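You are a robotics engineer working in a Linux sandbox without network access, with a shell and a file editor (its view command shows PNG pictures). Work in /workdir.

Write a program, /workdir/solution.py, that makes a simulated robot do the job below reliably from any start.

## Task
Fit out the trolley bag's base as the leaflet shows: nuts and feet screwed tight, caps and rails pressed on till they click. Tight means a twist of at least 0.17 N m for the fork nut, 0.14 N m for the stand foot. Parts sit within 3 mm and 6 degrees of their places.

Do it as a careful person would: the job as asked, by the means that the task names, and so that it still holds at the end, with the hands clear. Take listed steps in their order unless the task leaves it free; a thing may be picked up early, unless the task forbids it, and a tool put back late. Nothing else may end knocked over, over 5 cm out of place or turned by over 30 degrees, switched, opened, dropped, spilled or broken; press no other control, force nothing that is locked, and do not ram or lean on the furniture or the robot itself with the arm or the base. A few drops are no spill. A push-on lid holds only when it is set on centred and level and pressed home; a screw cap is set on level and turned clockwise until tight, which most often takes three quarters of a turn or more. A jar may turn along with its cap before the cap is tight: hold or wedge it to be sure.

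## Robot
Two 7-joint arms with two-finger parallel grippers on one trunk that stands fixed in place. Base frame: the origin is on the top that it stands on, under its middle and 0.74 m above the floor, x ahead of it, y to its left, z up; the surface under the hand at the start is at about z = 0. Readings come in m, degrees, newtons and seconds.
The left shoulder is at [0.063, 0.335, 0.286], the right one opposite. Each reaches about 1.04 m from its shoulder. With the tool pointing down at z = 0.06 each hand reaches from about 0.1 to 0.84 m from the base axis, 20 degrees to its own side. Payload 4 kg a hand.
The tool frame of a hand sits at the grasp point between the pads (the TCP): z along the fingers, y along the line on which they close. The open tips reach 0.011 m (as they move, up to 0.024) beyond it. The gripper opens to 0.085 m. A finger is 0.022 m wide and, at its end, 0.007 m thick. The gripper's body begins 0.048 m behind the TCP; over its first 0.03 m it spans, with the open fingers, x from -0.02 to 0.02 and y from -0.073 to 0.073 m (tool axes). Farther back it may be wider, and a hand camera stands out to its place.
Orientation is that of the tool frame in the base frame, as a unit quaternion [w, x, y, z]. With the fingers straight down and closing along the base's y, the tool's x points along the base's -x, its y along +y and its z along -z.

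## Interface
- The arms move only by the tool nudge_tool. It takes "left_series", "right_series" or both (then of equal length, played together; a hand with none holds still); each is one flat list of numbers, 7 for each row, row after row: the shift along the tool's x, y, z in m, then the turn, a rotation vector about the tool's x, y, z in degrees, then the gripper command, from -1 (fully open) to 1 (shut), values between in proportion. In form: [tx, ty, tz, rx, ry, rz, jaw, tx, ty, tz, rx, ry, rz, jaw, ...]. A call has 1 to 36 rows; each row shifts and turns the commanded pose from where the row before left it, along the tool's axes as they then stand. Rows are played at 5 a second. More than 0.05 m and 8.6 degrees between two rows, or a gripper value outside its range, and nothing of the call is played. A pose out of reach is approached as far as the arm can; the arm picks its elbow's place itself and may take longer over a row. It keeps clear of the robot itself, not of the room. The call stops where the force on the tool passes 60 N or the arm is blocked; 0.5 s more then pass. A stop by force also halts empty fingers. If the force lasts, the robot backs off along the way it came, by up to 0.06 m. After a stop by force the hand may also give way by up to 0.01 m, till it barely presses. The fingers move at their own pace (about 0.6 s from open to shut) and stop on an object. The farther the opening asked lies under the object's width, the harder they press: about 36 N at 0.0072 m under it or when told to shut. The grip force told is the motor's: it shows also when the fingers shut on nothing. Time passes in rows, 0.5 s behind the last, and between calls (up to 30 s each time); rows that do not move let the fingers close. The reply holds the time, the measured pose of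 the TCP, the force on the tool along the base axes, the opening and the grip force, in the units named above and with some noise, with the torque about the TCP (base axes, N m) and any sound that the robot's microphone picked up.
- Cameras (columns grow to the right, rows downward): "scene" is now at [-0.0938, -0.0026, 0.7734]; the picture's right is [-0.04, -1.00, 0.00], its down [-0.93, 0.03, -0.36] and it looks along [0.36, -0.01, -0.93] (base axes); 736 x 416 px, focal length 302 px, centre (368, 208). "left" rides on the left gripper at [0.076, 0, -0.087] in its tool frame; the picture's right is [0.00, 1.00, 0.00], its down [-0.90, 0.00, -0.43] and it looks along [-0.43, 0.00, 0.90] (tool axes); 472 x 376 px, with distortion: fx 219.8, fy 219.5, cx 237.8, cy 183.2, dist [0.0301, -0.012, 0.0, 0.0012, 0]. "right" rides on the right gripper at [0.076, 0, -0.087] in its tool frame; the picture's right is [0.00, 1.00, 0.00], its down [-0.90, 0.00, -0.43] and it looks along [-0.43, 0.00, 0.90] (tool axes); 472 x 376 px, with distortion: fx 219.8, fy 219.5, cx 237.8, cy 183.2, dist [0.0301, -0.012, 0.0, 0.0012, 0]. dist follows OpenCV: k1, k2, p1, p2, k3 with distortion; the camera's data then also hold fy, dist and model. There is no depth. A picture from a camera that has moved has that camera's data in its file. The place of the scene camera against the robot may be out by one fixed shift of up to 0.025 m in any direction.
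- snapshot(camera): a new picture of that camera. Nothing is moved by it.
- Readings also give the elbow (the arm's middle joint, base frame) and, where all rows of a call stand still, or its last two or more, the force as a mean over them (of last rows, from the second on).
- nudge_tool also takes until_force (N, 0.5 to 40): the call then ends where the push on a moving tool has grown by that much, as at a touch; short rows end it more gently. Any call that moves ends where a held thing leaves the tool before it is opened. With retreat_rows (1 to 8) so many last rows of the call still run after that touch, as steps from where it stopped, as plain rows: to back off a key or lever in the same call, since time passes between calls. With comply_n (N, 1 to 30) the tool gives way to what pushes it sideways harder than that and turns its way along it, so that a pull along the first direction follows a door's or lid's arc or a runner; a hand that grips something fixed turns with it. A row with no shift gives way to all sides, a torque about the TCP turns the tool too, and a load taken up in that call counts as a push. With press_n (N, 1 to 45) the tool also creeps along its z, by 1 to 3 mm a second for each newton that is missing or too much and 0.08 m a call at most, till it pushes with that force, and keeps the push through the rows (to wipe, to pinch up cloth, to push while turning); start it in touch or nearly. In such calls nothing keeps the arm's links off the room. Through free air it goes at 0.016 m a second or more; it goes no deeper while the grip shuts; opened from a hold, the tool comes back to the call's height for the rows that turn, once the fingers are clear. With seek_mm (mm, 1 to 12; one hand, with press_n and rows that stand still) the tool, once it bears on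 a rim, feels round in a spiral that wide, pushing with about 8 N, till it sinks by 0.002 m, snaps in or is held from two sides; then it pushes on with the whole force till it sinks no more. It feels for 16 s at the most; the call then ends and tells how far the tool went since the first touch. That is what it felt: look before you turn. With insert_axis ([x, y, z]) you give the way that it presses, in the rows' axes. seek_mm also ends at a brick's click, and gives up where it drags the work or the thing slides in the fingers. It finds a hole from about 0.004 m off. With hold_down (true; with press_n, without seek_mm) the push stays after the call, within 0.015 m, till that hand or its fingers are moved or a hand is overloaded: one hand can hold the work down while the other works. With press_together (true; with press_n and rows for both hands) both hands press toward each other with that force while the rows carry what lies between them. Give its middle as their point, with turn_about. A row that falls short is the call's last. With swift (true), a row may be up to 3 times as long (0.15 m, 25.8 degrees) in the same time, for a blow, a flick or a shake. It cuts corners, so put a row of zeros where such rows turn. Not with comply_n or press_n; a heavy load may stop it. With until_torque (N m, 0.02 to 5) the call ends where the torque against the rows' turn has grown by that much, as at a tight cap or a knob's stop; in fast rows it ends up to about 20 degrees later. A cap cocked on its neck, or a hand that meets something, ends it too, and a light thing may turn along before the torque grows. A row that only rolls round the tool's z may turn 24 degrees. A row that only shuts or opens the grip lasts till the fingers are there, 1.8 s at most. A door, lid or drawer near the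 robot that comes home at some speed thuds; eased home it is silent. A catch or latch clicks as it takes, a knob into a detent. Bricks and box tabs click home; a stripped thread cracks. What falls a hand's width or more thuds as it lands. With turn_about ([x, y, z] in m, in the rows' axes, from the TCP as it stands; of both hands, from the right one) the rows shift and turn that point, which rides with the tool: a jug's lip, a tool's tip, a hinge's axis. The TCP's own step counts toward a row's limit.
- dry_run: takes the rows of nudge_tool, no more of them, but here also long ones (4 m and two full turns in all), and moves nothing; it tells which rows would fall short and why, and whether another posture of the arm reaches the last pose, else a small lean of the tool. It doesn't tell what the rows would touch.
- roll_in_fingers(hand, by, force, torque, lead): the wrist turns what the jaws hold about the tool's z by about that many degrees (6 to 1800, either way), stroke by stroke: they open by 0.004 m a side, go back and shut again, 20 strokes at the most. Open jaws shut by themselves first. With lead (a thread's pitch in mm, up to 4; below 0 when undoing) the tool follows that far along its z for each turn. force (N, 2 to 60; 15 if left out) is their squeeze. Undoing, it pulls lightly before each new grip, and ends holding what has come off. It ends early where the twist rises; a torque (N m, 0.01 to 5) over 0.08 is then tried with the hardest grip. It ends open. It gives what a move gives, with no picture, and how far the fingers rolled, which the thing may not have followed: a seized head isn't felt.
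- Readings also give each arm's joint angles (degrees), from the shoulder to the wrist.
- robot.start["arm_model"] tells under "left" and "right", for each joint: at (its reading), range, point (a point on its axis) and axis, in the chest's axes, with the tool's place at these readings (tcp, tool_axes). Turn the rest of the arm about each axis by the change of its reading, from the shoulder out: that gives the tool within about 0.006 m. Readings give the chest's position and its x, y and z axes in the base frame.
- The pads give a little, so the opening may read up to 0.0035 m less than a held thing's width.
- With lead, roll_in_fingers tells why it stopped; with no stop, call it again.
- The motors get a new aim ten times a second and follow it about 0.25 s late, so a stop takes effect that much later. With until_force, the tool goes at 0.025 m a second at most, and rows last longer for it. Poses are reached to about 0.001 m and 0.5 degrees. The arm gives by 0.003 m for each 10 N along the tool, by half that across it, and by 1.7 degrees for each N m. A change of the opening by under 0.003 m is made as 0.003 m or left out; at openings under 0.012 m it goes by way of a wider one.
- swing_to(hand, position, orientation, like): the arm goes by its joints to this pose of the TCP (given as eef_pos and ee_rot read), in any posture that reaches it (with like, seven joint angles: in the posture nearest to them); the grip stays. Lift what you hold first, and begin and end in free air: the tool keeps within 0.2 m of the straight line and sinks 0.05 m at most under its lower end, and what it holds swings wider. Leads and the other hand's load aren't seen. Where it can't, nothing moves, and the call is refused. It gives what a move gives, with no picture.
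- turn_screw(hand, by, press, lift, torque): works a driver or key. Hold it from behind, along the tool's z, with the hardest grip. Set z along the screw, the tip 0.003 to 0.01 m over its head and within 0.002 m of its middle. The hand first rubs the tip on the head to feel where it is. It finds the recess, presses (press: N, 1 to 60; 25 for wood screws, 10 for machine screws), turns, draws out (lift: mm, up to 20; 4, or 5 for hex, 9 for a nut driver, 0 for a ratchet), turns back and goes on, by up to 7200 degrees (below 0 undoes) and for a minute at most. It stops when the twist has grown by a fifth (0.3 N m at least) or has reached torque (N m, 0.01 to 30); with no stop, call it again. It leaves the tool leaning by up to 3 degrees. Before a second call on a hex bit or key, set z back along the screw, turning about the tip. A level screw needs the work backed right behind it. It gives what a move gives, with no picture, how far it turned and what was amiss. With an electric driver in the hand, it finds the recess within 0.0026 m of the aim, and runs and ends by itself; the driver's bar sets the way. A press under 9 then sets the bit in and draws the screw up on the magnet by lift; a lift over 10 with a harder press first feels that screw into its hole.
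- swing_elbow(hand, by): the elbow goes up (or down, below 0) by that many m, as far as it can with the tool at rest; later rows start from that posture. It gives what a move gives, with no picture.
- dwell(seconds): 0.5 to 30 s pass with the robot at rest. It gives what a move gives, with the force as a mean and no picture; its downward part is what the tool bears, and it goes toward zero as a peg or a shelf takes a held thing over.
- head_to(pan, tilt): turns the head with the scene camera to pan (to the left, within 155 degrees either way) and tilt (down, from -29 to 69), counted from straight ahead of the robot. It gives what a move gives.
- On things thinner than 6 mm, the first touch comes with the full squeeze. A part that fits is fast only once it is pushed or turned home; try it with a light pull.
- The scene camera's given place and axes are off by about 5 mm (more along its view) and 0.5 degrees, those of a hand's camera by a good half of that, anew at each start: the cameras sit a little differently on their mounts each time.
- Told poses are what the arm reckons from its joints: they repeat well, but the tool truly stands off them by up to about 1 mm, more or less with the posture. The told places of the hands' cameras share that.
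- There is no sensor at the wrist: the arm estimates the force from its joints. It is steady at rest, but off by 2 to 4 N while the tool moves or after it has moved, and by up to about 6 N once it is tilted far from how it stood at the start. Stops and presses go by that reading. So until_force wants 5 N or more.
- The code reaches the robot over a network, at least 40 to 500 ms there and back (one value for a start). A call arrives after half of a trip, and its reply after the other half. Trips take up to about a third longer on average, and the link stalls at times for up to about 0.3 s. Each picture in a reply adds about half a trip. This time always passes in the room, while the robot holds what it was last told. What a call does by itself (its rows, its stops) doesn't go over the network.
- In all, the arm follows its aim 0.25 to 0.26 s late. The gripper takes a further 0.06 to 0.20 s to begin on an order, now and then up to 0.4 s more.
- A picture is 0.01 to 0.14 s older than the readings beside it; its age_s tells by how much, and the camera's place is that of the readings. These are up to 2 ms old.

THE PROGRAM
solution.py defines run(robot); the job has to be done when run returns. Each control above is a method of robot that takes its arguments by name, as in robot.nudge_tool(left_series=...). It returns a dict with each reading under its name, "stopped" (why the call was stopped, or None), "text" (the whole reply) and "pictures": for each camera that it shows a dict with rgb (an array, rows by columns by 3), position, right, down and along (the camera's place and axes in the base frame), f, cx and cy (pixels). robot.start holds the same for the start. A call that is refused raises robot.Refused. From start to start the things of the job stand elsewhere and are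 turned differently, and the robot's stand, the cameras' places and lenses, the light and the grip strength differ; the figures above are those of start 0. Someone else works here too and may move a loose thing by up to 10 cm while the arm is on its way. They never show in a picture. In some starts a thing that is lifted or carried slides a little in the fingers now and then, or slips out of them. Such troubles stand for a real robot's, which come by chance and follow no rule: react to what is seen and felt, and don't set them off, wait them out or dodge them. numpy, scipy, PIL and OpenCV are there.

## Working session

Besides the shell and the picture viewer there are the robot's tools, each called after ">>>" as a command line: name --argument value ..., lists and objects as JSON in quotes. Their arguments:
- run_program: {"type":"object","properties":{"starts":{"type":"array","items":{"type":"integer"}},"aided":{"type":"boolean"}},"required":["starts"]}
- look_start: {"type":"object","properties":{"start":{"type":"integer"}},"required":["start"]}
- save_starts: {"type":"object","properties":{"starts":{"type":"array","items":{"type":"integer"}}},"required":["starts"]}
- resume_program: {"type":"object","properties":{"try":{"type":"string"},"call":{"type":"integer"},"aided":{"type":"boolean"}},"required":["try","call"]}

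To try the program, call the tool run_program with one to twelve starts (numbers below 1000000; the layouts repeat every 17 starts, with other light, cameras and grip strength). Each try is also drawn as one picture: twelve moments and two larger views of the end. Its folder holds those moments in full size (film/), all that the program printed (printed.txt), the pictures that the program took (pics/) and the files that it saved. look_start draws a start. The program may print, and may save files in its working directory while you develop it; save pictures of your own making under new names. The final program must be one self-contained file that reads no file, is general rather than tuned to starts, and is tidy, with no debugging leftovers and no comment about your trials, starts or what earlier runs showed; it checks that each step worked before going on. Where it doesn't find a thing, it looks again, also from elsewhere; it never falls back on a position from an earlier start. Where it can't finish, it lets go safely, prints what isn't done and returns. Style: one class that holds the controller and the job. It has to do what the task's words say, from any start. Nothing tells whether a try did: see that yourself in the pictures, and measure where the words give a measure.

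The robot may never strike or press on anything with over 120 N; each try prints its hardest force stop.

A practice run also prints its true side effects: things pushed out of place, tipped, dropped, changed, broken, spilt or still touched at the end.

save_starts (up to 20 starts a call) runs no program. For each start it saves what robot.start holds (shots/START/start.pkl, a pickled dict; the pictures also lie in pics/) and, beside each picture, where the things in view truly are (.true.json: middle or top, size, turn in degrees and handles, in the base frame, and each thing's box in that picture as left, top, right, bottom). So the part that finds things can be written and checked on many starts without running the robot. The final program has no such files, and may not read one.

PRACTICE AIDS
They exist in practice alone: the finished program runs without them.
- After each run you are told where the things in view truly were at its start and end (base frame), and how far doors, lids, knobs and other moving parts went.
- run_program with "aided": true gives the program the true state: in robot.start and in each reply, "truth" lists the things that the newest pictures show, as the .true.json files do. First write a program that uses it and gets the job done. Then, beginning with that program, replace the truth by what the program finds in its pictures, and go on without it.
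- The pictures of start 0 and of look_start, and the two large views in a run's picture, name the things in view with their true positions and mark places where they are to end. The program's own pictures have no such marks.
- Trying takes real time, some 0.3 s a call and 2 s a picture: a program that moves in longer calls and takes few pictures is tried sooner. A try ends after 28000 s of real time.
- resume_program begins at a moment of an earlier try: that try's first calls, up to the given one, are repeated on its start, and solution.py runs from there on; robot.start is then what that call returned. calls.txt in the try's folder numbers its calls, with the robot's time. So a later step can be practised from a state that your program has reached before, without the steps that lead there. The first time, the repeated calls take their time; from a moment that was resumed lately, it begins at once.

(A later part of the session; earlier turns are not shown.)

```bash
cd /workdir; cat src/c_vision.py src/d_arm.py
```

```text
# ---------------------------------------------------------------- cameras and model fitting

def make_view(picture, mount):
    """A picture with its camera; `mount` is how the camera truly sits against its told place."""
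    axes = Rotation.from_matrix(np.array([picture["right"], picture["down"], picture["along"]], float).T)
    told = pose_of(picture["position"], axes.as_matrix())
    return Bag(told=told, pose=told @ mount, focal=np.array([picture["f"], picture.get("fy", picture["f"])]),
               centre=np.array([picture["cx"], picture["cy"]]), dist=np.array(picture.get("dist", np.zeros(5)), float),
               image=np.array(picture["rgb"], np.float32), matter=None, blind=None)


def project(view, points):
    local = (np.asarray(points, float).reshape(-1, 3) - view.pose[:3, 3]) @ view.pose[:3, :3]
    x, y = (local[:, :2] / np.maximum(local[:, 2:], 1e-3)).clip(-1.9, 1.9).T
    k1, k2, p1, p2, _ = view.dist
    r2 = x * x + y * y
    gain = 1 + k1 * r2 + k2 * np.minimum(r2, 2.5) ** 2
    return np.c_[x * gain + 2 * p1 * x * y + p2 * (r2 + 2 * x * x),
                 y * gain + 2 * p2 * x * y + p1 * (r2 + 2 * y * y)] * view.focal + view.centre


def rays_through(view, pixels):
    matrix = np.array([[view.focal[0], 0, view.centre[0]], [0, view.focal[1], view.centre[1]], [0, 0, 1]])
    flat = cv2.undistortPoints(np.array(pixels, float).reshape(-1, 1, 2), matrix, view.dist).reshape(-1, 2)
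    return np.c_[flat, np.ones(len(flat))] @ view.pose[:3, :3].T


def on_level(view, pixels, height):
    rays = rays_through(view, pixels)
    return view.pose[:3, 3] + rays * (height - view.pose[2, 3]) / np.minimum(rays[:, 2:], -1e-3)


def in_frame(view, pixels, border=3):
    return ((pixels >= border) & (pixels < np.array(view.image.shape[1::-1]) - border)).all(-1)


def sample(image, pixels):
    pixels = np.asarray(pixels, np.float32)
    if not len(pixels):
        return np.zeros(pixels.shape[:-1] + image.shape[2:], image.dtype)
    flat = pixels.reshape(len(pixels), -1, 2)
    values = cv2.remap(image, flat[..., 0], flat[..., 1], cv2.INTER_LINEAR, borderMode=cv2.BORDER_REPLICATE)
    return values.reshape(pixels.shape[:-1] + image.shape[2:])


def seen_edges(shape, pose, view, others=()):
    """The shape's edge points that this view shows, each with its pixel and its normal in the picture."""
    eye = carry(inverse(pose), view.pose[:3, 3])
    rays = shape.points - eye
    front1, front2 = (rays * shape.face1).sum(1) < 0, (rays * shape.face2).sum(1) < 0
    index = np.flatnonzero((front1 != front2) | (front1 & shape.sharp))
    rays, limb = rays[index], (front1 != front2)[index]
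    across = unit(np.cross(rays, shape.tangents[index]))
    across *= np.where((across * (shape.face1 + shape.face2)[index]).sum(1) < 0, -1, 1)[:, None]
    depth = np.linalg.norm(rays, axis=1)
    keep = first_hit(shape, eye, rays + across * 0.05 * MM) > 1 - 0.6 * MM / depth
    outline = limb & np.isinf(first_hit(shape, eye, rays + across * (depth * 1.5 / view.focal[0])[:, None]))
    world = carry(pose, shape.points[index])
    pixels = project(view, world)
    along = project(view, world + shape.tangents[index] @ pose[:3, :3].T * 0.1 * MM) - pixels
    scale = np.linalg.norm(along, axis=1) + 1e-9
    normals = np.c_[-along[:, 1], along[:, 0]] / scale[:, None]
    outward = project(view, world + across @ pose[:3, :3].T * 0.1 * MM) - pixels
    normals *= np.where((normals * outward).sum(1) < 0, -1, 1)[:, None]
    keep &= in_frame(view, pixels) & ((world - view.pose[:3, 3]) @ view.pose[:3, 2] > 0.02)
    if view.blind is not None and keep.any():
        keep &= sample(view.blind, pixels) == 0
    for other, other_pose in others:
        if keep.any():
            back = inverse(other_pose)
            other_eye = carry(back, view.pose[:3, 3])
            keep[keep] = first_hit(other, other_eye, carry(back, world[keep]) - other_eye) > 1 - 0.6 * MM / depth[keep]
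    weights = np.minimum(shape.lengths[index] * scale / (0.1 * MM), 4.0) / 2
    return Bag(points=shape.points[index][keep], pixels=pixels[keep], normals=normals[keep], outline=outline[keep],
               weights=weights[keep])


def seek_edges(view, edges, reach):
    """For each edge point, how far along its normal the picture's edge lies, and how clear it is (0 to 1)."""
    steps = np.arange(-reach - 2, reach + 2.01, 0.5)
    line = edges.pixels[:, None] + edges.normals[:, None] * steps[:, None]
    side = edges.normals[:, None, ::-1] * (-0.7, 0.7)
    profile = sum(sample(view.image, line + side * k) for k in (-1, 0, 1)) / 3
    slope = np.linalg.norm(profile[:, 4:] + profile[:, 3:-1] - profile[:, 1:-3] - profile[:, :-4], axis=2) / 3
    inner = slope[:, 1:-1]
    places = steps[3:-3]
    merit = np.where((inner >= slope[:, :-2]) & (inner > slope[:, 2:]), inner / (inner + 10), 0)
    if view.matter is not None:
        matter = sample(view.matter, line)
        drop = matter[:, :-6] - matter[:, 6:]
        merit *= np.where(edges.outline[:, None], np.clip(0.45 + 0.8 * drop, 0.1, 1), 1)
    best = (merit * np.exp(-0.5 * (places / reach) ** 2)).argmax(1)
    row = np.arange(len(best))
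    before, peak, after = slope[row, best], slope[row, best + 1], slope[row, best + 2]
    offsets = places[best] + 0.25 * np.clip((after - before) / (2 * peak - before - after + 1e-6), -1, 1)
    return offsets, np.where(merit[row, best] > 0, np.clip((peak - 2.5) / 6, 0, 1), 0)


def stiffness(spreads, axes=np.eye(3)):
    """The weight of a belief in a pose, from its spreads in mm along these axes and in degrees about them."""
    frame = np.kron(np.eye(2), axes[:3, :3])
    return frame @ np.diag(np.r_[np.array(spreads[:3]) * MM, np.radians(spreads[3:])] ** -2.0) @ frame.T


def twist_between(start, end):
    return np.r_[end[:3, 3] - start[:3, 3], rotation_vector(end[:3, :3] @ start[:3, :3].T)]


def refine(shape, pose, views, reaches, belief, others=(), camera=None, swell=0.001):
    """Pulls the shape's edges onto those of the pictures, held by a belief (a pose and its stiffness).

    With `camera`, the stiffness of the belief that the camera sits as told, its mount is fitted as well,
    and with it the arm's small error in each view. Glare may move the whole outline by about `swell` pixels.
    """
    unknowns, beliefs = [pose], [belief]
    if camera is not None:
        unknowns += [inverse(views[0].told) @ views[0].pose] + [np.eye(4)] * len(views)
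        beliefs += [(np.eye(4), camera)] + [(np.eye(4), stiffness((0.5, 0.5, 0.5, 0.1, 0.1, 0.1)))] * len(views)
    hold = block_diag(*(weight for _, weight in beliefs), swell ** -2)
    for reach in reaches:
        rows, found = [], []
        for index, view in enumerate(views):
            edges = seen_edges(shape, unknowns[0], view, others)
            world, told = carry(unknowns[0], edges.points), view.told[:3, :3]
            pull = np.array([((project(view, world + 0.1 * MM * axis) - edges.pixels) * edges.normals).sum(1)
                             for axis in (X, Y, Z)]).T / (0.1 * MM)
            blocks = [np.c_[pull, np.cross(world - unknowns[0][:3, 3], pull)]]
            if camera is not None:
                ride = -np.c_[pull @ told, np.cross(world - view.pose[:3, 3], pull) @ told]
                blocks += [ride] + [ride * (k == index) for k in range(len(views))]
            rows.append(np.c_[np.hstack(blocks), edges.outline])
            found.append(np.c_[(*seek_edges(view, edges, reach), edges.weights)] if len(world) else np.zeros((0, 3)))
        rows, (offsets, clear, weights) = np.vstack(rows), np.vstack(found).T
        wanted = np.concatenate([twist_between(now, then) for now, (then, _) in zip(unknowns, beliefs)] + [[0]])
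        step = np.zeros(len(hold))
        for tolerance in reach * np.array([1, 0.6, 0.4, 0.3, 0.25, 0.25]):
            trust = weights * clear / (1 + ((offsets - rows @ step) / tolerance) ** 2) ** 2 / max(0.7, 0.2 * reach) ** 2
            normal = rows.T @ (rows * trust[:, None]) + hold
            step = np.linalg.solve(normal, rows.T @ (trust * offsets) + hold @ wanted)
        unknowns = [twisted(now, twist) for now, twist in zip(unknowns, step[:-1].reshape(-1, 6))]
        for view, error in zip(views, unknowns[2:]):
            view.pose = view.told @ error @ unknowns[1]
    agreed = (weights * clear * np.exp(-0.5 * ((offsets - rows @ step) / 0.7) ** 2)).sum()
    return Bag(pose=unknowns[0], mount=unknowns[:2][-1], agreed=agreed, length=weights.sum(),
               share=agreed / max(weights.sum(), 1e-9), spread=np.sqrt(np.diag(np.linalg.inv(normal))))

# ---------------------------------------------------------------- the arms

def other_hand(hand):
    return HANDS[hand == "left"]


def make_arm(model, chest):
    """The arm's joint axes with all joints at zero, in the base frame."""
    undo, axes, points = pose_of(chest), [], []
    for at, point, axis in zip(model["at"], np.array(model["point"]), np.array(model["axis"])):
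        axes.append(undo[:3, :3] @ unit(axis))
        points.append(carry(undo, point))
        undo = undo @ pose_of(point) @ turn(axis, -at) @ pose_of(-point)
    axes, points = np.array(axes), np.array(points)
    tool = undo @ pose_of(model["tcp"], np.array(model["tool_axes"]).T)
    return Bag(axes=axes, points=points, tool=tool, signs=np.sign(axes.sum(1)), limits=np.array(model["range"]),
               shoulder=np.r_[points[0, :2], points[1, 2]], upper=points[3, 2] - points[1, 2],
               fore=points[5, 2] - points[3, 2], wrist=tool[2, 3] - points[5, 2])


def forward(arm, joints):
    """The tool's pose, and the shoulder, elbow and wrist, at these joint angles."""
    pose, places = np.eye(4), []
    for angle, point, axis in zip(np.radians(joints), arm.points, arm.axes):
        places.append(pose[:3, :3] @ point + pose[:3, 3])
        spin = rotation(axis * angle)
        pose = pose @ pose_of(point - spin @ point, spin)
    return pose @ arm.tool, np.array(places)[1::2]


def postures(arm, tool, swivels):
    """Joint angles and elbow places that reach the pose, with the elbow swung from straight up by each angle."""
    line = tool[:3, 3] - arm.wrist * tool[:3, 2] - arm.shoulder
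    span = np.linalg.norm(line)
    if not 0.2 < span < arm.upper + arm.fore - 0.01:
        return np.zeros((0, 7)), np.zeros((0, 3))
    along = (span ** 2 + arm.upper ** 2 - arm.fore ** 2) / (2 * span)
    side = unit(np.cross(line, Z) + 1e-9)
    swivels = np.radians(swivels)[:, None]
    upper = line / span * along + math.sqrt(arm.upper ** 2 - along ** 2) * (
        np.cos(swivels) * np.cross(side, line / span) + np.sin(swivels) * side)
    found = []
    for lean in (1, -1):
        q1 = np.arctan2(lean * upper[:, 1], lean * upper[:, 0])
        q2 = lean * np.arccos(upper[:, 2] / arm.upper)
        frame = Rotation.from_euler("ZY", np.c_[q1, q2])
        fore = frame.inv().apply(line - upper)
        q3, q4 = np.arctan2(fore[:, 1], fore[:, 0]), np.arccos(fore[:, 2] / arm.fore)
        rest = (frame * Rotation.from_euler("ZY", np.c_[q3, q4])).inv().as_matrix() @ tool[:3, :3] @ arm.tool[:3, :3].T
        for bend in (1, -1):
            found.append(np.c_[q1, q2, q3, q4, np.arctan2(bend * rest[:, 1, 2], bend * rest[:, 0, 2]),
                               bend * np.arccos(rest[:, 2, 2].clip(-1, 1)),
                               np.arctan2(bend * rest[:, 2, 1], -bend * rest[:, 2, 0])])
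    return np.degrees(np.vstack(found)) * arm.signs, np.tile(arm.shoulder + upper, (4, 1))


def tip_reach(width):
    """How far the finger tips reach beyond the TCP at this opening."""
    return (math.sqrt(57.5 ** 2 - (width / MM / 2 - 5.7) ** 2) - 33) * MM


@functools.lru_cache(None)
def hand_model(millimetres):
    """The hand at this opening in the tool frame: the pieces that its camera sees, and points all over it."""
    def both_sides(half, outline):
        return [np.array([(x, side * y, z) for x in (-half, half) for y, z in outline]) * MM for side in (1, -1)]

    gap, tip = millimetres / 2, tip_reach(millimetres * MM) / MM
    knuckle = 60 + 15 * millimetres / 85
    fingers = (both_sides(11, [(gap, tip), (gap + 7.3, tip), (gap, tip - 38), (gap + 7.3, tip - 38)])
               + both_sides(8, [(gap + 7, tip - 4), (gap + 14, tip - 12), (gap + 16, tip - 45), (gap + 2, tip - 45)]))
    links = (both_sides(14, [(gap + 10, tip - 42), (gap + 31, tip - 45), (knuckle, -67), (knuckle - 8, -92), (30, -80)])
             + both_sides(19.5, [(gap, tip - 43), (gap + 15, tip - 43), (22, -66), (5, -62)]))
    palm = [box(-16, 16, -20, 20, -80, -48), lathe([(38, -170), (38, -72), (25, -60)], sides=12)]
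    fittings = [box(30, 97, -15, 15, -118, -84), box(-55, -28, -22, 22, -118, -84), box(0, 80, -44, 44, -168, -140)]
    return Bag(shape=make_shape(fingers + links + palm, spacing=100), fingers=skin(fingers, 4),
               body=skin(links + palm + fittings, 12))
```

```bash
cd /workdir; cat src/e_kit.py src/f_find.py
```

```text
# ---------------------------------------------------------------- the kit, in mm

def make_kind(name, colours, pieces, rings, rests, pinches, twins=(), round_=False, count=2, crease=50):
    """A kind of part. Rests are the directions in it that may point down; the first is that of its place.

    A pinch is a cost, a closing direction, the point between the pads, the width there, and how far the tips may pass
    that point, best first. Twins are turns that leave the part as it was; a round part also keeps under any spin.
    """
    shape = make_shape(pieces, rings, crease=crease)
    grasps = []
    for cost, closing, point, width, depths in pinches:
        leans = [0] if round_ and closing[2] else np.arange(0, 360, 7.5)
        for (lesser, depth), lean in itertools.product(enumerate(depths), leans):
            along = turn(closing, lean)[:3, :3] @ (-X if closing[2] else -Z)
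            for side in (1,) if round_ else (1, -1):
                axes = np.c_[np.cross(side * closing, along), side * closing, along]
                pose = pose_of(np.array(point) * MM + along * (depth * MM - tip_reach(width * MM)), axes)
                grasps.append(Bag(pose=pose, width=width * MM, cost=cost + 0.6 * lesser))
    spins = [turn(Z, angle) for angle in (range(0, 360, 15) if round_ else (0,))]
    return Bag(name=name, shape=shape, skin=skin(pieces, 4), rests=unit(rests), grasps=grasps, round=round_, count=count,
               colours=colours, twins=np.array([twin @ spin for twin in (np.eye(4), *twins) for spin in spins]))


def on_both_sides(*pieces, axis=1):
    return [piece * np.where(np.arange(3) == axis, side, 1) for piece in pieces for side in (1, -1)]


FORK = make_kind(
    "wheel fork", "grey",
    [box(-47, 47, -19, 19, 0, 5), *on_both_sides(box(6, 40, 11.6, 19, 5, 47)),
     box(6, 9, -11.6, 11.6, 5, 9.3), box(37, 40, -11.6, 11.6, 5, 9.3)],
    [ring((-33, 0, 5), Z, 3.6), ring((23, 0, 5), Z, 4.6), ring((-33, 0, 0), -Z, 3.6), ring((23, 0, 0), -Z, 4.6),
     *(ring((23, side * y, 35.6), side * facing * Y, 4.5) for y, facing in ((19, 1), (11.6, -1)) for side in (1, -1))],
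    [-Z, Y, -Y, Z, (0.99, 0, 0.15), (-0.62, 0, 0.78)],
    [(0, Y, (23, 0, 30), 38, (10, 2)), (1, X, (23, 15.3, 32), 34, (8, 2)), (1, X, (23, -15.3, 32), 34, (8, 2))])
NUT = make_kind(
    "fork nut", "shiny", [lathe([(12.5, -4), (12.5, 8)]), lathe([(7.5, -8), (7.5, -4)])],
    [ring((0, 0, side * 8), side * Z, 2.8) for side in (1, -1)],
    [-Z, X, Z, (0.75, 0, -0.66)], [(0, Y, (0, 0, 2), 25, (6, 3, 0)), (3, Y, (0, 0, -4), 25, (3,)), (3, Y, (0, 0, 8), 25, (3,)), (5, Z, (0, 0, 0), 16, (4, 0))], round_=True)
WHEEL = make_kind(
    "wheel", "dark", [lathe([(23, -10.5), (27, -7.2), (28, 0), (27, 7.2), (23, 10.5)], sides=40)],
    [ring((0, 0, side * 10.5), side * Z, radius) for side in (1, -1) for radius in (4.2, 19.2)],
    [X, -Z], [(0, Z, (0, 0, 0), 21, (-15,)), (1, Y, (0, 0, 0), 56, (4,))], twins=[turn(X, 180)], round_=True)
PIN = make_kind(
    "axle pin", "shiny", [lathe([(7, -14), (7.8, -13), (7.8, 0)]), lathe([(3.95, 0), (3.95, 47.3), (2.4, 48.8)], sides=20)], [],
    [X, (0.996, 0, 0.09), -Z], [(0, Y, (0, 0, -13.5), 16, (5, 3)), (5, Z, (0, 0, 17.4), 63, (3,))], round_=True)
AXLE_CAP = make_kind(
    "axle cap", "yellow", [lathe([(9, 0), (8.8, 15.8)])], [ring((0, 0, 0), -Z, 4.2), band(10.5, 8.9)],
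    [X, -Z, Z], [(0, Y, (0, 0, 14), 18, (2.7,)), (1, Y, (0, 0, 8), 18, (4, 0)), (5, Z, (0, 0, 8), 16, (4, 0))], round_=True)
FOOT = make_kind(
    "stand foot", "grey", [lathe([(17, 0), (14, 62)])], [ring((0, 0, 0), -Z, 3), band(56, 14.3)],
    [-Z, (1, 0, 0.048), Z], [(0, Y, (0, 0, 40), 31, (12, 5)), (1, Y, (0, 0, 24), 32, (6,)), (5, Z, (0, 0, 31), 62, (6, 0))], round_=True)
RAIL = make_kind(
    "skid rail", "dark", [np.vstack([box(-46, 46, -9, 9, 0, 8.4), box(-35.8, 35.8, -8.6, 8.6, 17, 17)])],
    [ring((side * 35, 0, 0), -Z, 3.2) for side in (1, -1)],
    [-Z, Y, Z], [(0, Y, (0, 0, 8.5), 18, (5, 2, -2)), (1, Y, (15, 0, 8.5), 18, (4,)), (2, Z, (0, 0, 8.5), 17, (-4,))],
    twins=[turn(Z, 180)], crease=30)
HANDLE = make_kind(
    "grab handle", "dark",
    [box(-60, 60, -11, 11, 0, 5), rounded_box(33, 9.6, 2, [(1, 23.5), (0, 24.5), (0, 32), (1.6, 33.7)]),
     *on_both_sides(box(25, 33, -8.3, 8.3, 5, 23.5), axis=0)],
    [ring((side * 48, 0, z), facing * Z, 3.6) for side in (1, -1) for z, facing in ((5, 1), (0, -1))],
    [-Z, (0, 1, 0.04), Z], [(0, Y, (0, 0, 28), 19.6, (10, 5)), (1, X, (0, 0, 24), 66, (6, 2))], twins=[turn(Z, 180)], count=1)
HANDLE_CAP = make_kind(
    "handle cap", "shiny", [lathe([(8.4, 0), (8.3, 13.9)])], [ring((0, 0, 0), -Z, 3), band(9.7, 8.4)],
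    [-Z, X, Z], [(0, Y, (0, 0, 7), 17, (4.5, 2.5)), (1, Y, (0, 0, 9), 17, (1.5, 0)), (3, Y, (0, 0, 1), 17, (3,)), (3, Y, (0, 0, 13), 17, (3,)), (5, Z, (0, 0, 7), 14, (4, 0))], round_=True)
KINDS = (FORK, NUT, WHEEL, PIN, AXLE_CAP, FOOT, RAIL, HANDLE, HANDLE_CAP)

# The pan's frame lies in the middle of its top, with x towards the leaflet; the bench is given in that frame.
PAN_TOP, BOARD_TOP = 37 * MM, 8.8 * MM
PAN = make_shape([rounded_box(95, 140, 16, [(0, -28), (0, -3), (0.9, -0.9), (3, 0)])], spacing=5)
STUDS = make_shape([lathe([(3, 0), (3, height - 0.8), (2.2, height)], x, side * y, 16) for side in (1, -1)
                    for x, y, height in ((-66, 108, 11), (-66, 48, 14), (-2, 42, 7.3), (68, 42, 7.3), (6, 108, 21))])
FITTED_PAN = make_shape(PAN.pieces + STUDS.pieces, spacing=3)
BOARD = make_shape([box(-116, 212, -380, 380, -37, -28.2)], spacing=10)
TABLE = make_shape([box(-900, 900, -1500, 1500, -300, -37)], spacing=1000)
HOLDERS = make_shape(on_both_sides(box(-106, -55, 100, 151, -28, -8), box(55, 106, 100, 151, -28, -8),
                                   box(-34, -12, 303, 317, -28, -18), box(24, 37, 269, 301, -28, -13),
                                   box(145, 151, 152, 178, -28, -22), box(179, 185, 152, 178, -28, -22),
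                                   box(58, 66, 104, 112, 0, 5)), spacing=10)
LETTERING = make_shape([box(-35, -25, -28, 28, 0, 0.1), box(-112, -99, 273, 368, -28.2, -28.1)], spacing=100)
BACKDROP = make_shape([np.vstack([box(238, 500, -285, 285, -37, -37), box(385, 500, -285, 285, 245, 245)]),
                       box(410, 500, -1200, 1200, -37, 1000), box(208, 500, -1200, -408, -37, 75),
                       box(-130, 130, -1200, -640, -37, 30), box(100, 500, 700, 1200, -37, 150)], spacing=100)
CRADLES = [(kind, shift(x * MM, side * y * MM, z * MM) @ turn(X, side * 90)) for side in (1, -1)
           for kind, x, y, z in ((WHEEL, 165, 165, 0), (PIN, 30.5, 305, -10.2), (AXLE_CAP, -23, 318, -11))]
WORK_AREA = box(-340, 400, -620, 620, 0, 0)
SPARE_PLACES = np.array([(33, 0, 0), (-20, 0, 0), (62, 0, 0), (150, 0, 0), *(
    (x, side * y, 0) for side in (1, -1) for x, y in ((185, 70), (-98, 215), (20, 215), (130, 250), (165, 362), (90, 362), (-60, 362)))]) * MM
GAUGE_PLACES = np.array([(33, y, 0) for y in (-35, 0, 35)] + [(-25, y, 0) for y in (-15, 15)]) * MM


def make_slots():
    """The places of the parts in the leaflet's order.

    Each has the way in, how far out along it the part is still free, and how near it must come to have caught on.
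    """
    slots = []
    for kind, (x, y, z), free, caught, host in (
            (FORK, (39, 108, 0), 24, 2.8, None), (NUT, (6, 108, 14), 18, 11, FORK), (WHEEL, (62, 108, 35), 43, 4, FORK),
            (PIN, (62, 127, 35), 53, 4, WHEEL), (AXLE_CAP, (62, 88.5, 35), 15, 4, PIN), (FOOT, (-66, 108, 0), 14, 7.5, None),
            (RAIL, (33, 42, 0), 10, 5.5, None), (HANDLE, (-66, 0, 0), 17, 3, None), (HANDLE_CAP, (-66, 48, 6), 11, 10, HANDLE)):
        for side in (1, -1)[:kind.count]:
            spin = turn(X, side * 90) if kind in (WHEEL, PIN, AXLE_CAP) else turn(Z, 90 * (kind is HANDLE))
            hosts = [slot for slot in slots if slot.kind is host and (slot.side == side or host.count == 1)]
            slots.append(Bag(kind=kind, side=side, pose=shift(x * MM, side * y * MM, z * MM) @ spin, free=free * MM,
                             way={PIN: -side * Y, AXLE_CAP: side * Y}.get(kind, -Z), caught=caught * MM,
                             hosts=hosts + (hosts[0].hosts if hosts else []), filled=False, done=False, tries=0, idle_runs=0))
    return slots


@functools.lru_cache(4)
def assembly(slots, pan=True):
    """The parts in these slots as one shape, with or without the pan."""
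    return make_shape(FITTED_PAN.pieces * pan + [carry(slot.pose, piece) for slot in slots for piece in slot.kind.shape.pieces],
                      spacing=3 if pan else 1.5)


# ---------------------------------------------------------------- telling parts from the bench

SURFACES = np.array([(81, 109, 95), (180, 151, 112), (203, 66, 83)], np.float32)  # mat, wood, pan
COARSE = 4
WALL = 0.5


def ramp(value, low, high):
    return np.clip((value - low) / (high - low), 0, 1)


def widened(mask, pixels):
    return cv2.dilate(mask.astype(np.uint8), cv2.getStructuringElement(cv2.MORPH_ELLIPSE, (2 * pixels + 1,) * 2)) > 0


def redness(view):
    red, green, blue = view.image.transpose(2, 0, 1)
    return ((red > 1.8 * green) & (blue > 0.85 * green)).astype(np.float32)


def spot_pan(view):
    """The pose of the red patch that has the pan's size, or None."""
    _, labels, stats, _ = cv2.connectedComponentsWithStats(redness(view).astype(np.uint8))
    for label in np.flatnonzero(stats[1:, cv2.CC_STAT_AREA] > 1000) + 1:
        points = on_level(view, np.argwhere(labels == label)[:, ::-1], PAN_TOP)[:, :2]
        centre, sides, angle = cv2.minAreaRect(points.astype(np.float32))
        if np.abs(np.sort(sides) - (PAN.high - PAN.low)[:2]).sum() < 0.05:
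            return shift(*centre, PAN_TOP) @ turn(Z, (angle + 90 * (sides[0] > sides[1]) + 90) % 180 - 90)
    return None


def levelled(pan):
    return shift(*pan[:2, 3], PAN_TOP) @ turn(Z, heading(pan[:3, 0]))


def draw(canvas, shape, pixels, chosen=None):
    """Fills the shape's pieces, given the pixels of all its corners; or only what the chosen corners span."""
    ends = np.cumsum([len(piece) for piece in shape.pieces[:-1]], dtype=int)
    for index in np.split(np.arange(len(pixels)), ends) if chosen is None else [chosen]:
        cv2.fillConvexPoly(canvas, cv2.convexHull((pixels[index] * 16).round().astype(np.int32)), 1, cv2.LINE_8, 4)
    return canvas


def silhouette(view, shape, pose):
    canvas, corners = np.zeros(view.image.shape[:2], np.uint8), carry(pose, shape.corners)
    if ((corners - view.pose[:3, 3]) @ view.pose[:3, 2]).max() > 0.02:
        draw(canvas, shape, project(view, corners))
    return canvas > 0


def imprint(size, kind, pixels, heights):
    """How plainly the part shows in each pixel: a shiny part's walls mirror the bench, so only its top is sure to."""
    canvas = draw(np.zeros(size, np.float32), kind.shape, pixels)
    if kind.colours != "shiny":
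        return canvas
    return draw(canvas * WALL, kind.shape, pixels, heights > heights.max() - 0.3 * np.ptp(heights))


def read_colours(view, pan):
    """Marks where the view is blocked, and how much each pixel differs from the bare bench."""
    height, width = view.image.shape[:2]
    grid = np.mgrid[:height // COARSE, :width // COARSE][::-1].reshape(2, -1).T * COARSE + (COARSE - 1) / 2
    eye, rays = view.pose[:3, 3], unit(rays_through(view, grid))

    def hit(shape, pose=pan):
        return first_hit(shape, carry(inverse(pose), eye), rays @ pose[:3, :3])

    def picture(mask):
        return cv2.resize(mask.reshape(height // COARSE, -1).astype(np.float32), (width, height)) > 0.3

    ground = carry(inverse(pan), on_level(view, grid, 0))[:, :2]
    blocked = ((ground < WORK_AREA.min(0)[:2]) | (ground > WORK_AREA.max(0)[:2])).any(1)
    for solid in ((BACKDROP, pan), *view.hands):
        blocked |= np.isfinite(hit(*solid))
    for start, end, radius in view.links:
        balls = np.linspace(start, end, 2 + int(np.linalg.norm(end - start) / 0.025)) - eye
        blocked |= ((balls ** 2).sum(1) - np.maximum(rays @ balls.T, 0) ** 2 < (radius - 0.007) ** 2).any(1)
    view.blind = widened(picture(blocked), 3).astype(np.uint8)
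    on_pan, on_holders = hit(PAN), hit(HOLDERS)
    view.busy = (widened(picture((on_holders < on_pan) | np.isfinite(hit(LETTERING))), 2)
                 | widened(silhouette(view, STUDS, pan), 3))
    surface = np.where(on_pan < on_holders, 2, np.isfinite(np.minimum(hit(BOARD), on_pan)).astype(int))
    smooth = cv2.GaussianBlur(view.image, (0, 0), 0.7)
    shown = ~blocked if (~blocked).sum() > 50 else np.ones(len(grid), bool)
    smooth /= np.median(sample(smooth, grid[shown]) / SURFACES[surface[shown]], axis=0).clip(0.2).astype(np.float32)
    near = [widened(picture(surface == k), 5) for k in range(3)]
    difference = np.full((height, width), 9, np.float32)
    palette = [(SURFACES[0], near[0], 0.4), (SURFACES[1], near[1], 0.5)]
    palette += [(SURFACES[2] + sheen, near[2], 0.25) for sheen in (-20, 0, 25)]
    palette += [(SURFACES[2] + share * (SURFACES[k] - SURFACES[2]), near[2] & near[k], 0.4)
                for k in (0, 1) for share in (0.25, 0.5, 0.75)]
    for colour, where, shade in palette:
        light = np.clip(smooth[where] @ colour / (colour @ colour), shade, 1.4)[:, None]
        off = np.linalg.norm(smooth[where] / light - colour, axis=1) / np.linalg.norm(colour)
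        difference[where] = np.minimum(difference[where], off)
    view.matter, view.tone = ramp(difference, 0.045, 0.105).astype(np.float32), smooth
    view.likeness = {kind.colours: likeness(view, kind.colours) for kind in KINDS}


def likeness(view, colours):
    """For each pixel, from -1 to 1, whether it may show a part of these colours."""
    red, green, blue = view.tone.transpose(2, 0, 1)
    yellow = ramp(1 - blue / (green + 8), 0.4, 0.55) * ramp(green / (red + 8), 0.5, 0.65)
    bright = (red + green + blue) / 3
    fitting = {"yellow": yellow, "shiny": (1 - yellow) * ramp(bright, 25, 75), "grey": (1 - yellow) * ramp(bright, 5, 45) * ramp(bright, 220, 160),
               "dark": (1 - yellow) * ramp(bright, 150, 80)}[colours]
    bare = 0.35 if colours == "shiny" else 1
    return (view.matter * (1.5 * fitting - 0.5) - bare * (1 - view.matter)).astype(np.float32)


def weigh(view, others):
    """Prepares the view's evidence for parts beyond those that are known."""
    taken = np.zeros(view.blind.shape, bool)
    for shape, pose in others:
        taken |= silhouette(view, shape, pose)
    view.trust = (np.where(view.busy, 0.3, 1) * (view.blind == 0) * ~widened(taken, 2)).astype(np.float32)
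    view.evidence = {colours: like * view.trust for colours, like in view.likeness.items()}


def ground_under(pan, points, inset=0.0):
    x, y = carry(inverse(pan), points)[:, :2].T
    inside = [(np.minimum(x - shape.low[0], shape.high[0] - x) > inset) & (np.minimum(y - shape.low[1], shape.high[1] - y) > inset)
              for shape in (PAN, BOARD)]
    return np.select(inside, (PAN_TOP, BOARD_TOP), 0)


def settled(kind, rest, pose, pan):
    """The pose let down on the bench on that rest. It tips over the board's edge where its middle lies beyond that,
    or nearly so if it was tipped before."""
    middle, down = carry(pose, kind.skin.mean(0)), pose[:3, :3] @ rest
    pose = pose_of(middle) @ aligning(down, -Z) @ pose_of(-middle) @ pose
    x, y = carry(inverse(pan), middle)[:2]
    edges = [(x - BOARD.high[0], Y), (BOARD.low[0] - x, -Y), (y - BOARD.high[1], -X), (BOARD.low[1] - y, X)]
    hinge, best = pan[:3, :3] @ max(edges, key=lambda edge: edge[0])[1], None
    inset = 3 * MM * (ground_under(pan, carry(pose, kind.skin), 3 * MM).max() == 0)
    across = np.ptp(ground_under(pan, carry(pose, kind.skin), inset)) > 0
    middle = middle + np.cross(hinge, Z) * 0.25 * kind.shape.radius * (across and angle_between(down, -Z) > 3)
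    for angle in range(0, 56 if across else 1, 2):
        tipped = pose_of(middle) @ turn(hinge, angle) @ pose_of(-middle) @ pose
        points = carry(tipped, kind.skin)
        lift = (ground_under(pan, points, inset) - points[:, 2]).max()
        if best and lift > best[0] + 0.2 * MM:
            break
        if not best or lift < best[0] - 0.02 * MM:
            best = lift, moved(tipped, Z * lift)
    return best[1]


def straddles(pan, points, margin=0.0):
    """Whether the points lie over an edge of the board or the pan, or that near to one."""
    return np.ptp(ground_under(pan, np.vstack([points + margin * way for way in (X, -X, Y, -Y)]))) > 0


def stances(kind, rest):
    """The part on this rest at all headings, its middle over the origin."""
    base = aligning(rest, -Z)
    base[:3, 3] = -carry(base, kind.shape.middle)
    base[2, 3] -= carry(base, kind.shape.corners)[:, 2].min()
    poses = [turn(Z, yaw) @ base for yaw in range(0, 360, 15)]
    half = any(apart(poses[0] @ twin, poses[12])[1] < 5 for twin in kind.twins)
    return poses[:1] if kind.round and abs(rest[2]) == 1 else poses[:12] if half else poses


def screen(views, place, kinds, reach):
    """Slides each stance's shadow over the views' evidence near the place; yields the best scores and poses."""
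    cell = 2 * MM
    half, moves = 60, round(reach / cell)
    steps = np.arange(-half - moves, half + moves + 1) * cell
    plane = place + np.stack(np.meshgrid(steps, steps, 0), -1).reshape(-1, 3)
    flattened = []
    for view in views:
        pixels = project(view, plane).reshape(len(steps), -1, 2)
        inside = in_frame(view, pixels, 0)
        flattened.append({colours: sample(evidence, pixels) * inside for colours, evidence in view.evidence.items()})
    for kind in kinds:
        for rest in kind.rests:
            tried = []
            for stance in stances(kind, rest):
                corners, total = carry(stance, kind.shape.corners), 0
                for view, flat in zip(views, flattened):
                    eye = view.pose[:3, 3] - place
                    shadow = (eye + (corners - eye) * (eye[2] / np.maximum(eye[2] - corners[:, 2:], 0.01)))[:, :2]
                    shadow = np.clip(shadow / cell + half, 0, 2 * half)
                    (left, top), (right, bottom) = shadow.min(0).astype(int), shadow.max(0).astype(int) + 1
                    template = imprint((bottom - top, right - left), kind, shadow - (left, top), corners[:, 2])
                    total += cv2.matchTemplate(flat[kind.colours][top:bottom + 2 * moves, left:right + 2 * moves],
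                                               template, cv2.TM_CCORR)
                _, score, _, (x, y) = cv2.minMaxLoc(total)
                tried.append((score, moved(stance, place + np.array([x - moves, y - moves, 0]) * cell)))
            while tried:
                score, pose = max(tried, key=lambda entry: entry[0])
                yield score, kind, rest, pose
                tried = [entry for entry in tried if apart(entry[1], pose)[1] > (40 if kind.shape.radius < 0.02 else 130)]


def pixel_size(view, point):
    return np.linalg.norm(point - view.pose[:3, 3]) / view.focal[0]


def scored(fit, kind, views):
    """Adds how well the fitted part explains the views."""
    fit.kind, fit.area, fit.cover, corners = kind, 1e-9, 0, carry(fit.pose, kind.shape.corners)
    for view in views:
        plain, evidence = imprint(view.trust.shape, kind, project(view, corners), corners[:, 2]), view.evidence[kind.colours]
        fit.area += (plain * view.trust).sum()
        fit.cover += (evidence * np.where(evidence > 0, plain > 0, plain))[plain > 0].sum()
    fit.score = fit.cover * (0.7 + 0.5 * fit.share) + 12 * (fit.agreed - 0.4 * fit.length)
    return fit


def plausible(fit):
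    return fit.cover > max(0.15, 0.85 - fit.share) * fit.area and fit.share > 0.35 and fit.score > 60


def stands_out(fit, view):
    """Whether the fitted part's colours differ from those around it, as a patch of glare's don't."""
    inside = silhouette(view, fit.kind.shape, fit.pose)
    core, around = (mask & (view.trust > 0) for mask in (~widened(~inside, 1), widened(inside, 5) & ~widened(inside, 2)))
    if min(core.sum(), around.sum()) < 5:
        return True
    return np.abs(np.log((view.tone[core] + 10) / np.median(view.tone[around] + 10, axis=0))).max(1).mean() > 0.16


def examine(kind, pose, views, pan, others, rest=None, spreads=(10, 10, 1, 0.7, 0.7, 15), slack=0.008, rounds=2):
    """Fits a part near the pose; given a rest, it lies on the bench with that side down."""
    middle = carry(pose, kind.shape.middle)
    reach = np.clip(slack / min(pixel_size(view, middle) for view in views), 3, 14)
    for _ in range(rounds):
        if rest is not None:
            pose = settled(kind, rest, pose, pan)
        fit = refine(kind.shape, pose, views, (reach, max(2, reach / 2)), (pose, stiffness(spreads)), others)
        pose, reach = fit.pose, max(2, reach / 3)
    fit.rest, fit.cradle = rest, None
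    return scored(fit, kind, views)


def examine_cradle(kind, cradle, views, pan, others):
    """Fits a part that lies in this cradle, which gives it its height and its heading."""
    fit = examine(kind, pan @ cradle, views, pan, others, spreads=(3, 3, 0.01, 0.01, 0.01, 0.05), slack=0.005)
    fit.cradle = cradle
    return fit


def middle_of(part):
    return carry(part.pose, part.kind.shape.middle)


def same_lie(a, b):
    """Whether two fits show the same kind of part lying in the same way."""
    return (a.kind is b.kind and np.linalg.norm(middle_of(a) - middle_of(b)) < 3 * MM
            and np.einsum("ij,kij->k", a.pose[:3, :3], (b.pose @ b.kind.twins)[:, :3, :3]).max() > 2.9)


def identify(views, place, pan, others, kinds=KINDS, reach=0.036):
    """The fits of the parts that may lie near the place."""
    def best_first(fits):
        return sorted(fits, key=lambda fit: -fit.score)

    place = np.r_[place[:2], ground_under(pan, [place])]
    ranked = sorted(screen(views, place, kinds, reach), key=lambda entry: -entry[0])
    rough = best_first(examine(kind, pose @ turn(np.cross(rest, X + Y + Z), tip), views, pan, others, rest, slack=kind.shape.radius / 6 + 0.002, rounds=1)
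                       for score, kind, rest, pose in ranked[:30] if score > 0.55 * ranked[0][0] > 0
                       for tip in (0, 5)[:1 + (kind.shape.radius > 0.03 and straddles(pan, carry(pose, kind.skin)))])
    distinct = [fit for rank, fit in enumerate(rough) if not any(same_lie(fit, better) for better in rough[:rank])]
    fits = [examine(fit.kind, fit.pose, views, pan, others, fit.rest, slack=0.003) for fit in distinct[:8]]
    for fit in fits:
        fit.score -= 0.04 * abs(fit.score) * (fit.rest @ fit.kind.rests[0] < 0.99)
    for kind, pose in CRADLES:
        if kind in kinds and np.linalg.norm(carry(pan @ pose, kind.shape.middle)[:2] - place[:2]) < reach + 0.01:
            fits.append(examine_cradle(kind, pose, views, pan, others))
            fits[-1].score *= 1.5
    props = [(HOLDERS, pan), (STUDS, pan), *others]
    for fit in best_first(fits)[:3]:
        points = carry(fit.pose, fit.kind.skin)
        propped = (straddles(pan, points, 0.004) or any(gap_to(*prop, points, 0.004) < 0.004 for prop in props if prop[0] is not PAN)
                   or any(along_segment(a, b, points).min() < radius + 0.004 for a, b, radius in views[0].links))
        if propped and fit.share < 0.65 and fit.cradle is None:
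            free = examine(fit.kind, fit.pose, views, pan, others, spreads=(5, 5, 4, 15, 15, 15), rounds=3)
            free.score -= 0.1 * abs(free.score) + 80
            points = carry(free.pose, free.kind.skin)
            if any(gap_to(*prop, points, 0.003) < 0.003 for prop in props + [(TABLE, pan), (BOARD, pan)]):
                fits.append(free)
    return fits


def visible(view, points, others):
    """Which of the points the view shows."""
    pixels = project(view, points)
    seen = in_frame(view, pixels) & (sample(view.blind, pixels) == 0)
    for shape, pose in others:
        eye = carry(inverse(pose), view.pose[:3, 3])
        seen &= first_hit(shape, eye, carry(inverse(pose), points) - eye) > 0.995
    return seen


def blobs(view, pan):
    """The places where the view shows matter that no known part explains, the largest first."""
    mask = cv2.morphologyEx((view.matter * view.trust > 0.5).astype(np.uint8), cv2.MORPH_OPEN, np.ones((3, 3), np.uint8))
    depth = cv2.distanceTransform(mask, cv2.DIST_L2, 3)
    count, labels = cv2.connectedComponents(mask)
    inland = ~widened(np.pad(view.blind[1:-1, 1:-1], 1, constant_values=1), 7)
    found = []
    for label in np.flatnonzero(np.bincount(labels[inland], minlength=count)[1:] >= 12) + 1:
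        pixels = np.argwhere(labels == label)[:, ::-1]
        depths = depth[labels == label]
        core = pixels[depths.argmax()]
        level = ground_under(pan, on_level(view, core, PAN_TOP + 0.008))[0]
        if level < PAN_TOP:
            level = min(BOARD_TOP, ground_under(pan, on_level(view, core, BOARD_TOP + 0.01))[0])
        points = on_level(view, pixels, level + 0.012)
        size = pixel_size(view, points[depths.argmax()])
        near = points[np.linalg.norm(points - points[depths.argmax()], axis=1) < 0.045]
        if depths.max() * size > 3 * MM and len(near) * size ** 2 > 90 * MM ** 2:
            found.append((len(near) * size ** 2, near.mean(0)))
    return [place for _, place in sorted(found, key=lambda entry: -entry[0])]


def righting_angle(kind, rest):
    """How far the part may be tipped off this rest and still surely fall back; rolling doesn't count."""
    upright = aligning(rest, -Z)
    corners = carry(upright, kind.shape.corners - kind.skin.mean(0))
    height, rolls = -corners[:, 2].min(), kind.round and abs(rest[2]) < 0.9
    footprint, axis = corners[corners[:, 2] < 0.6 * MM - height], heading(upright[:3, 2])
    width = min((footprint @ turn(Z, axis + angle)[:3, 0]).max() for angle in range(0, 360, 180 if rolls else 15))
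    return max(0, math.degrees(math.atan2(width, height)) - 7)
```

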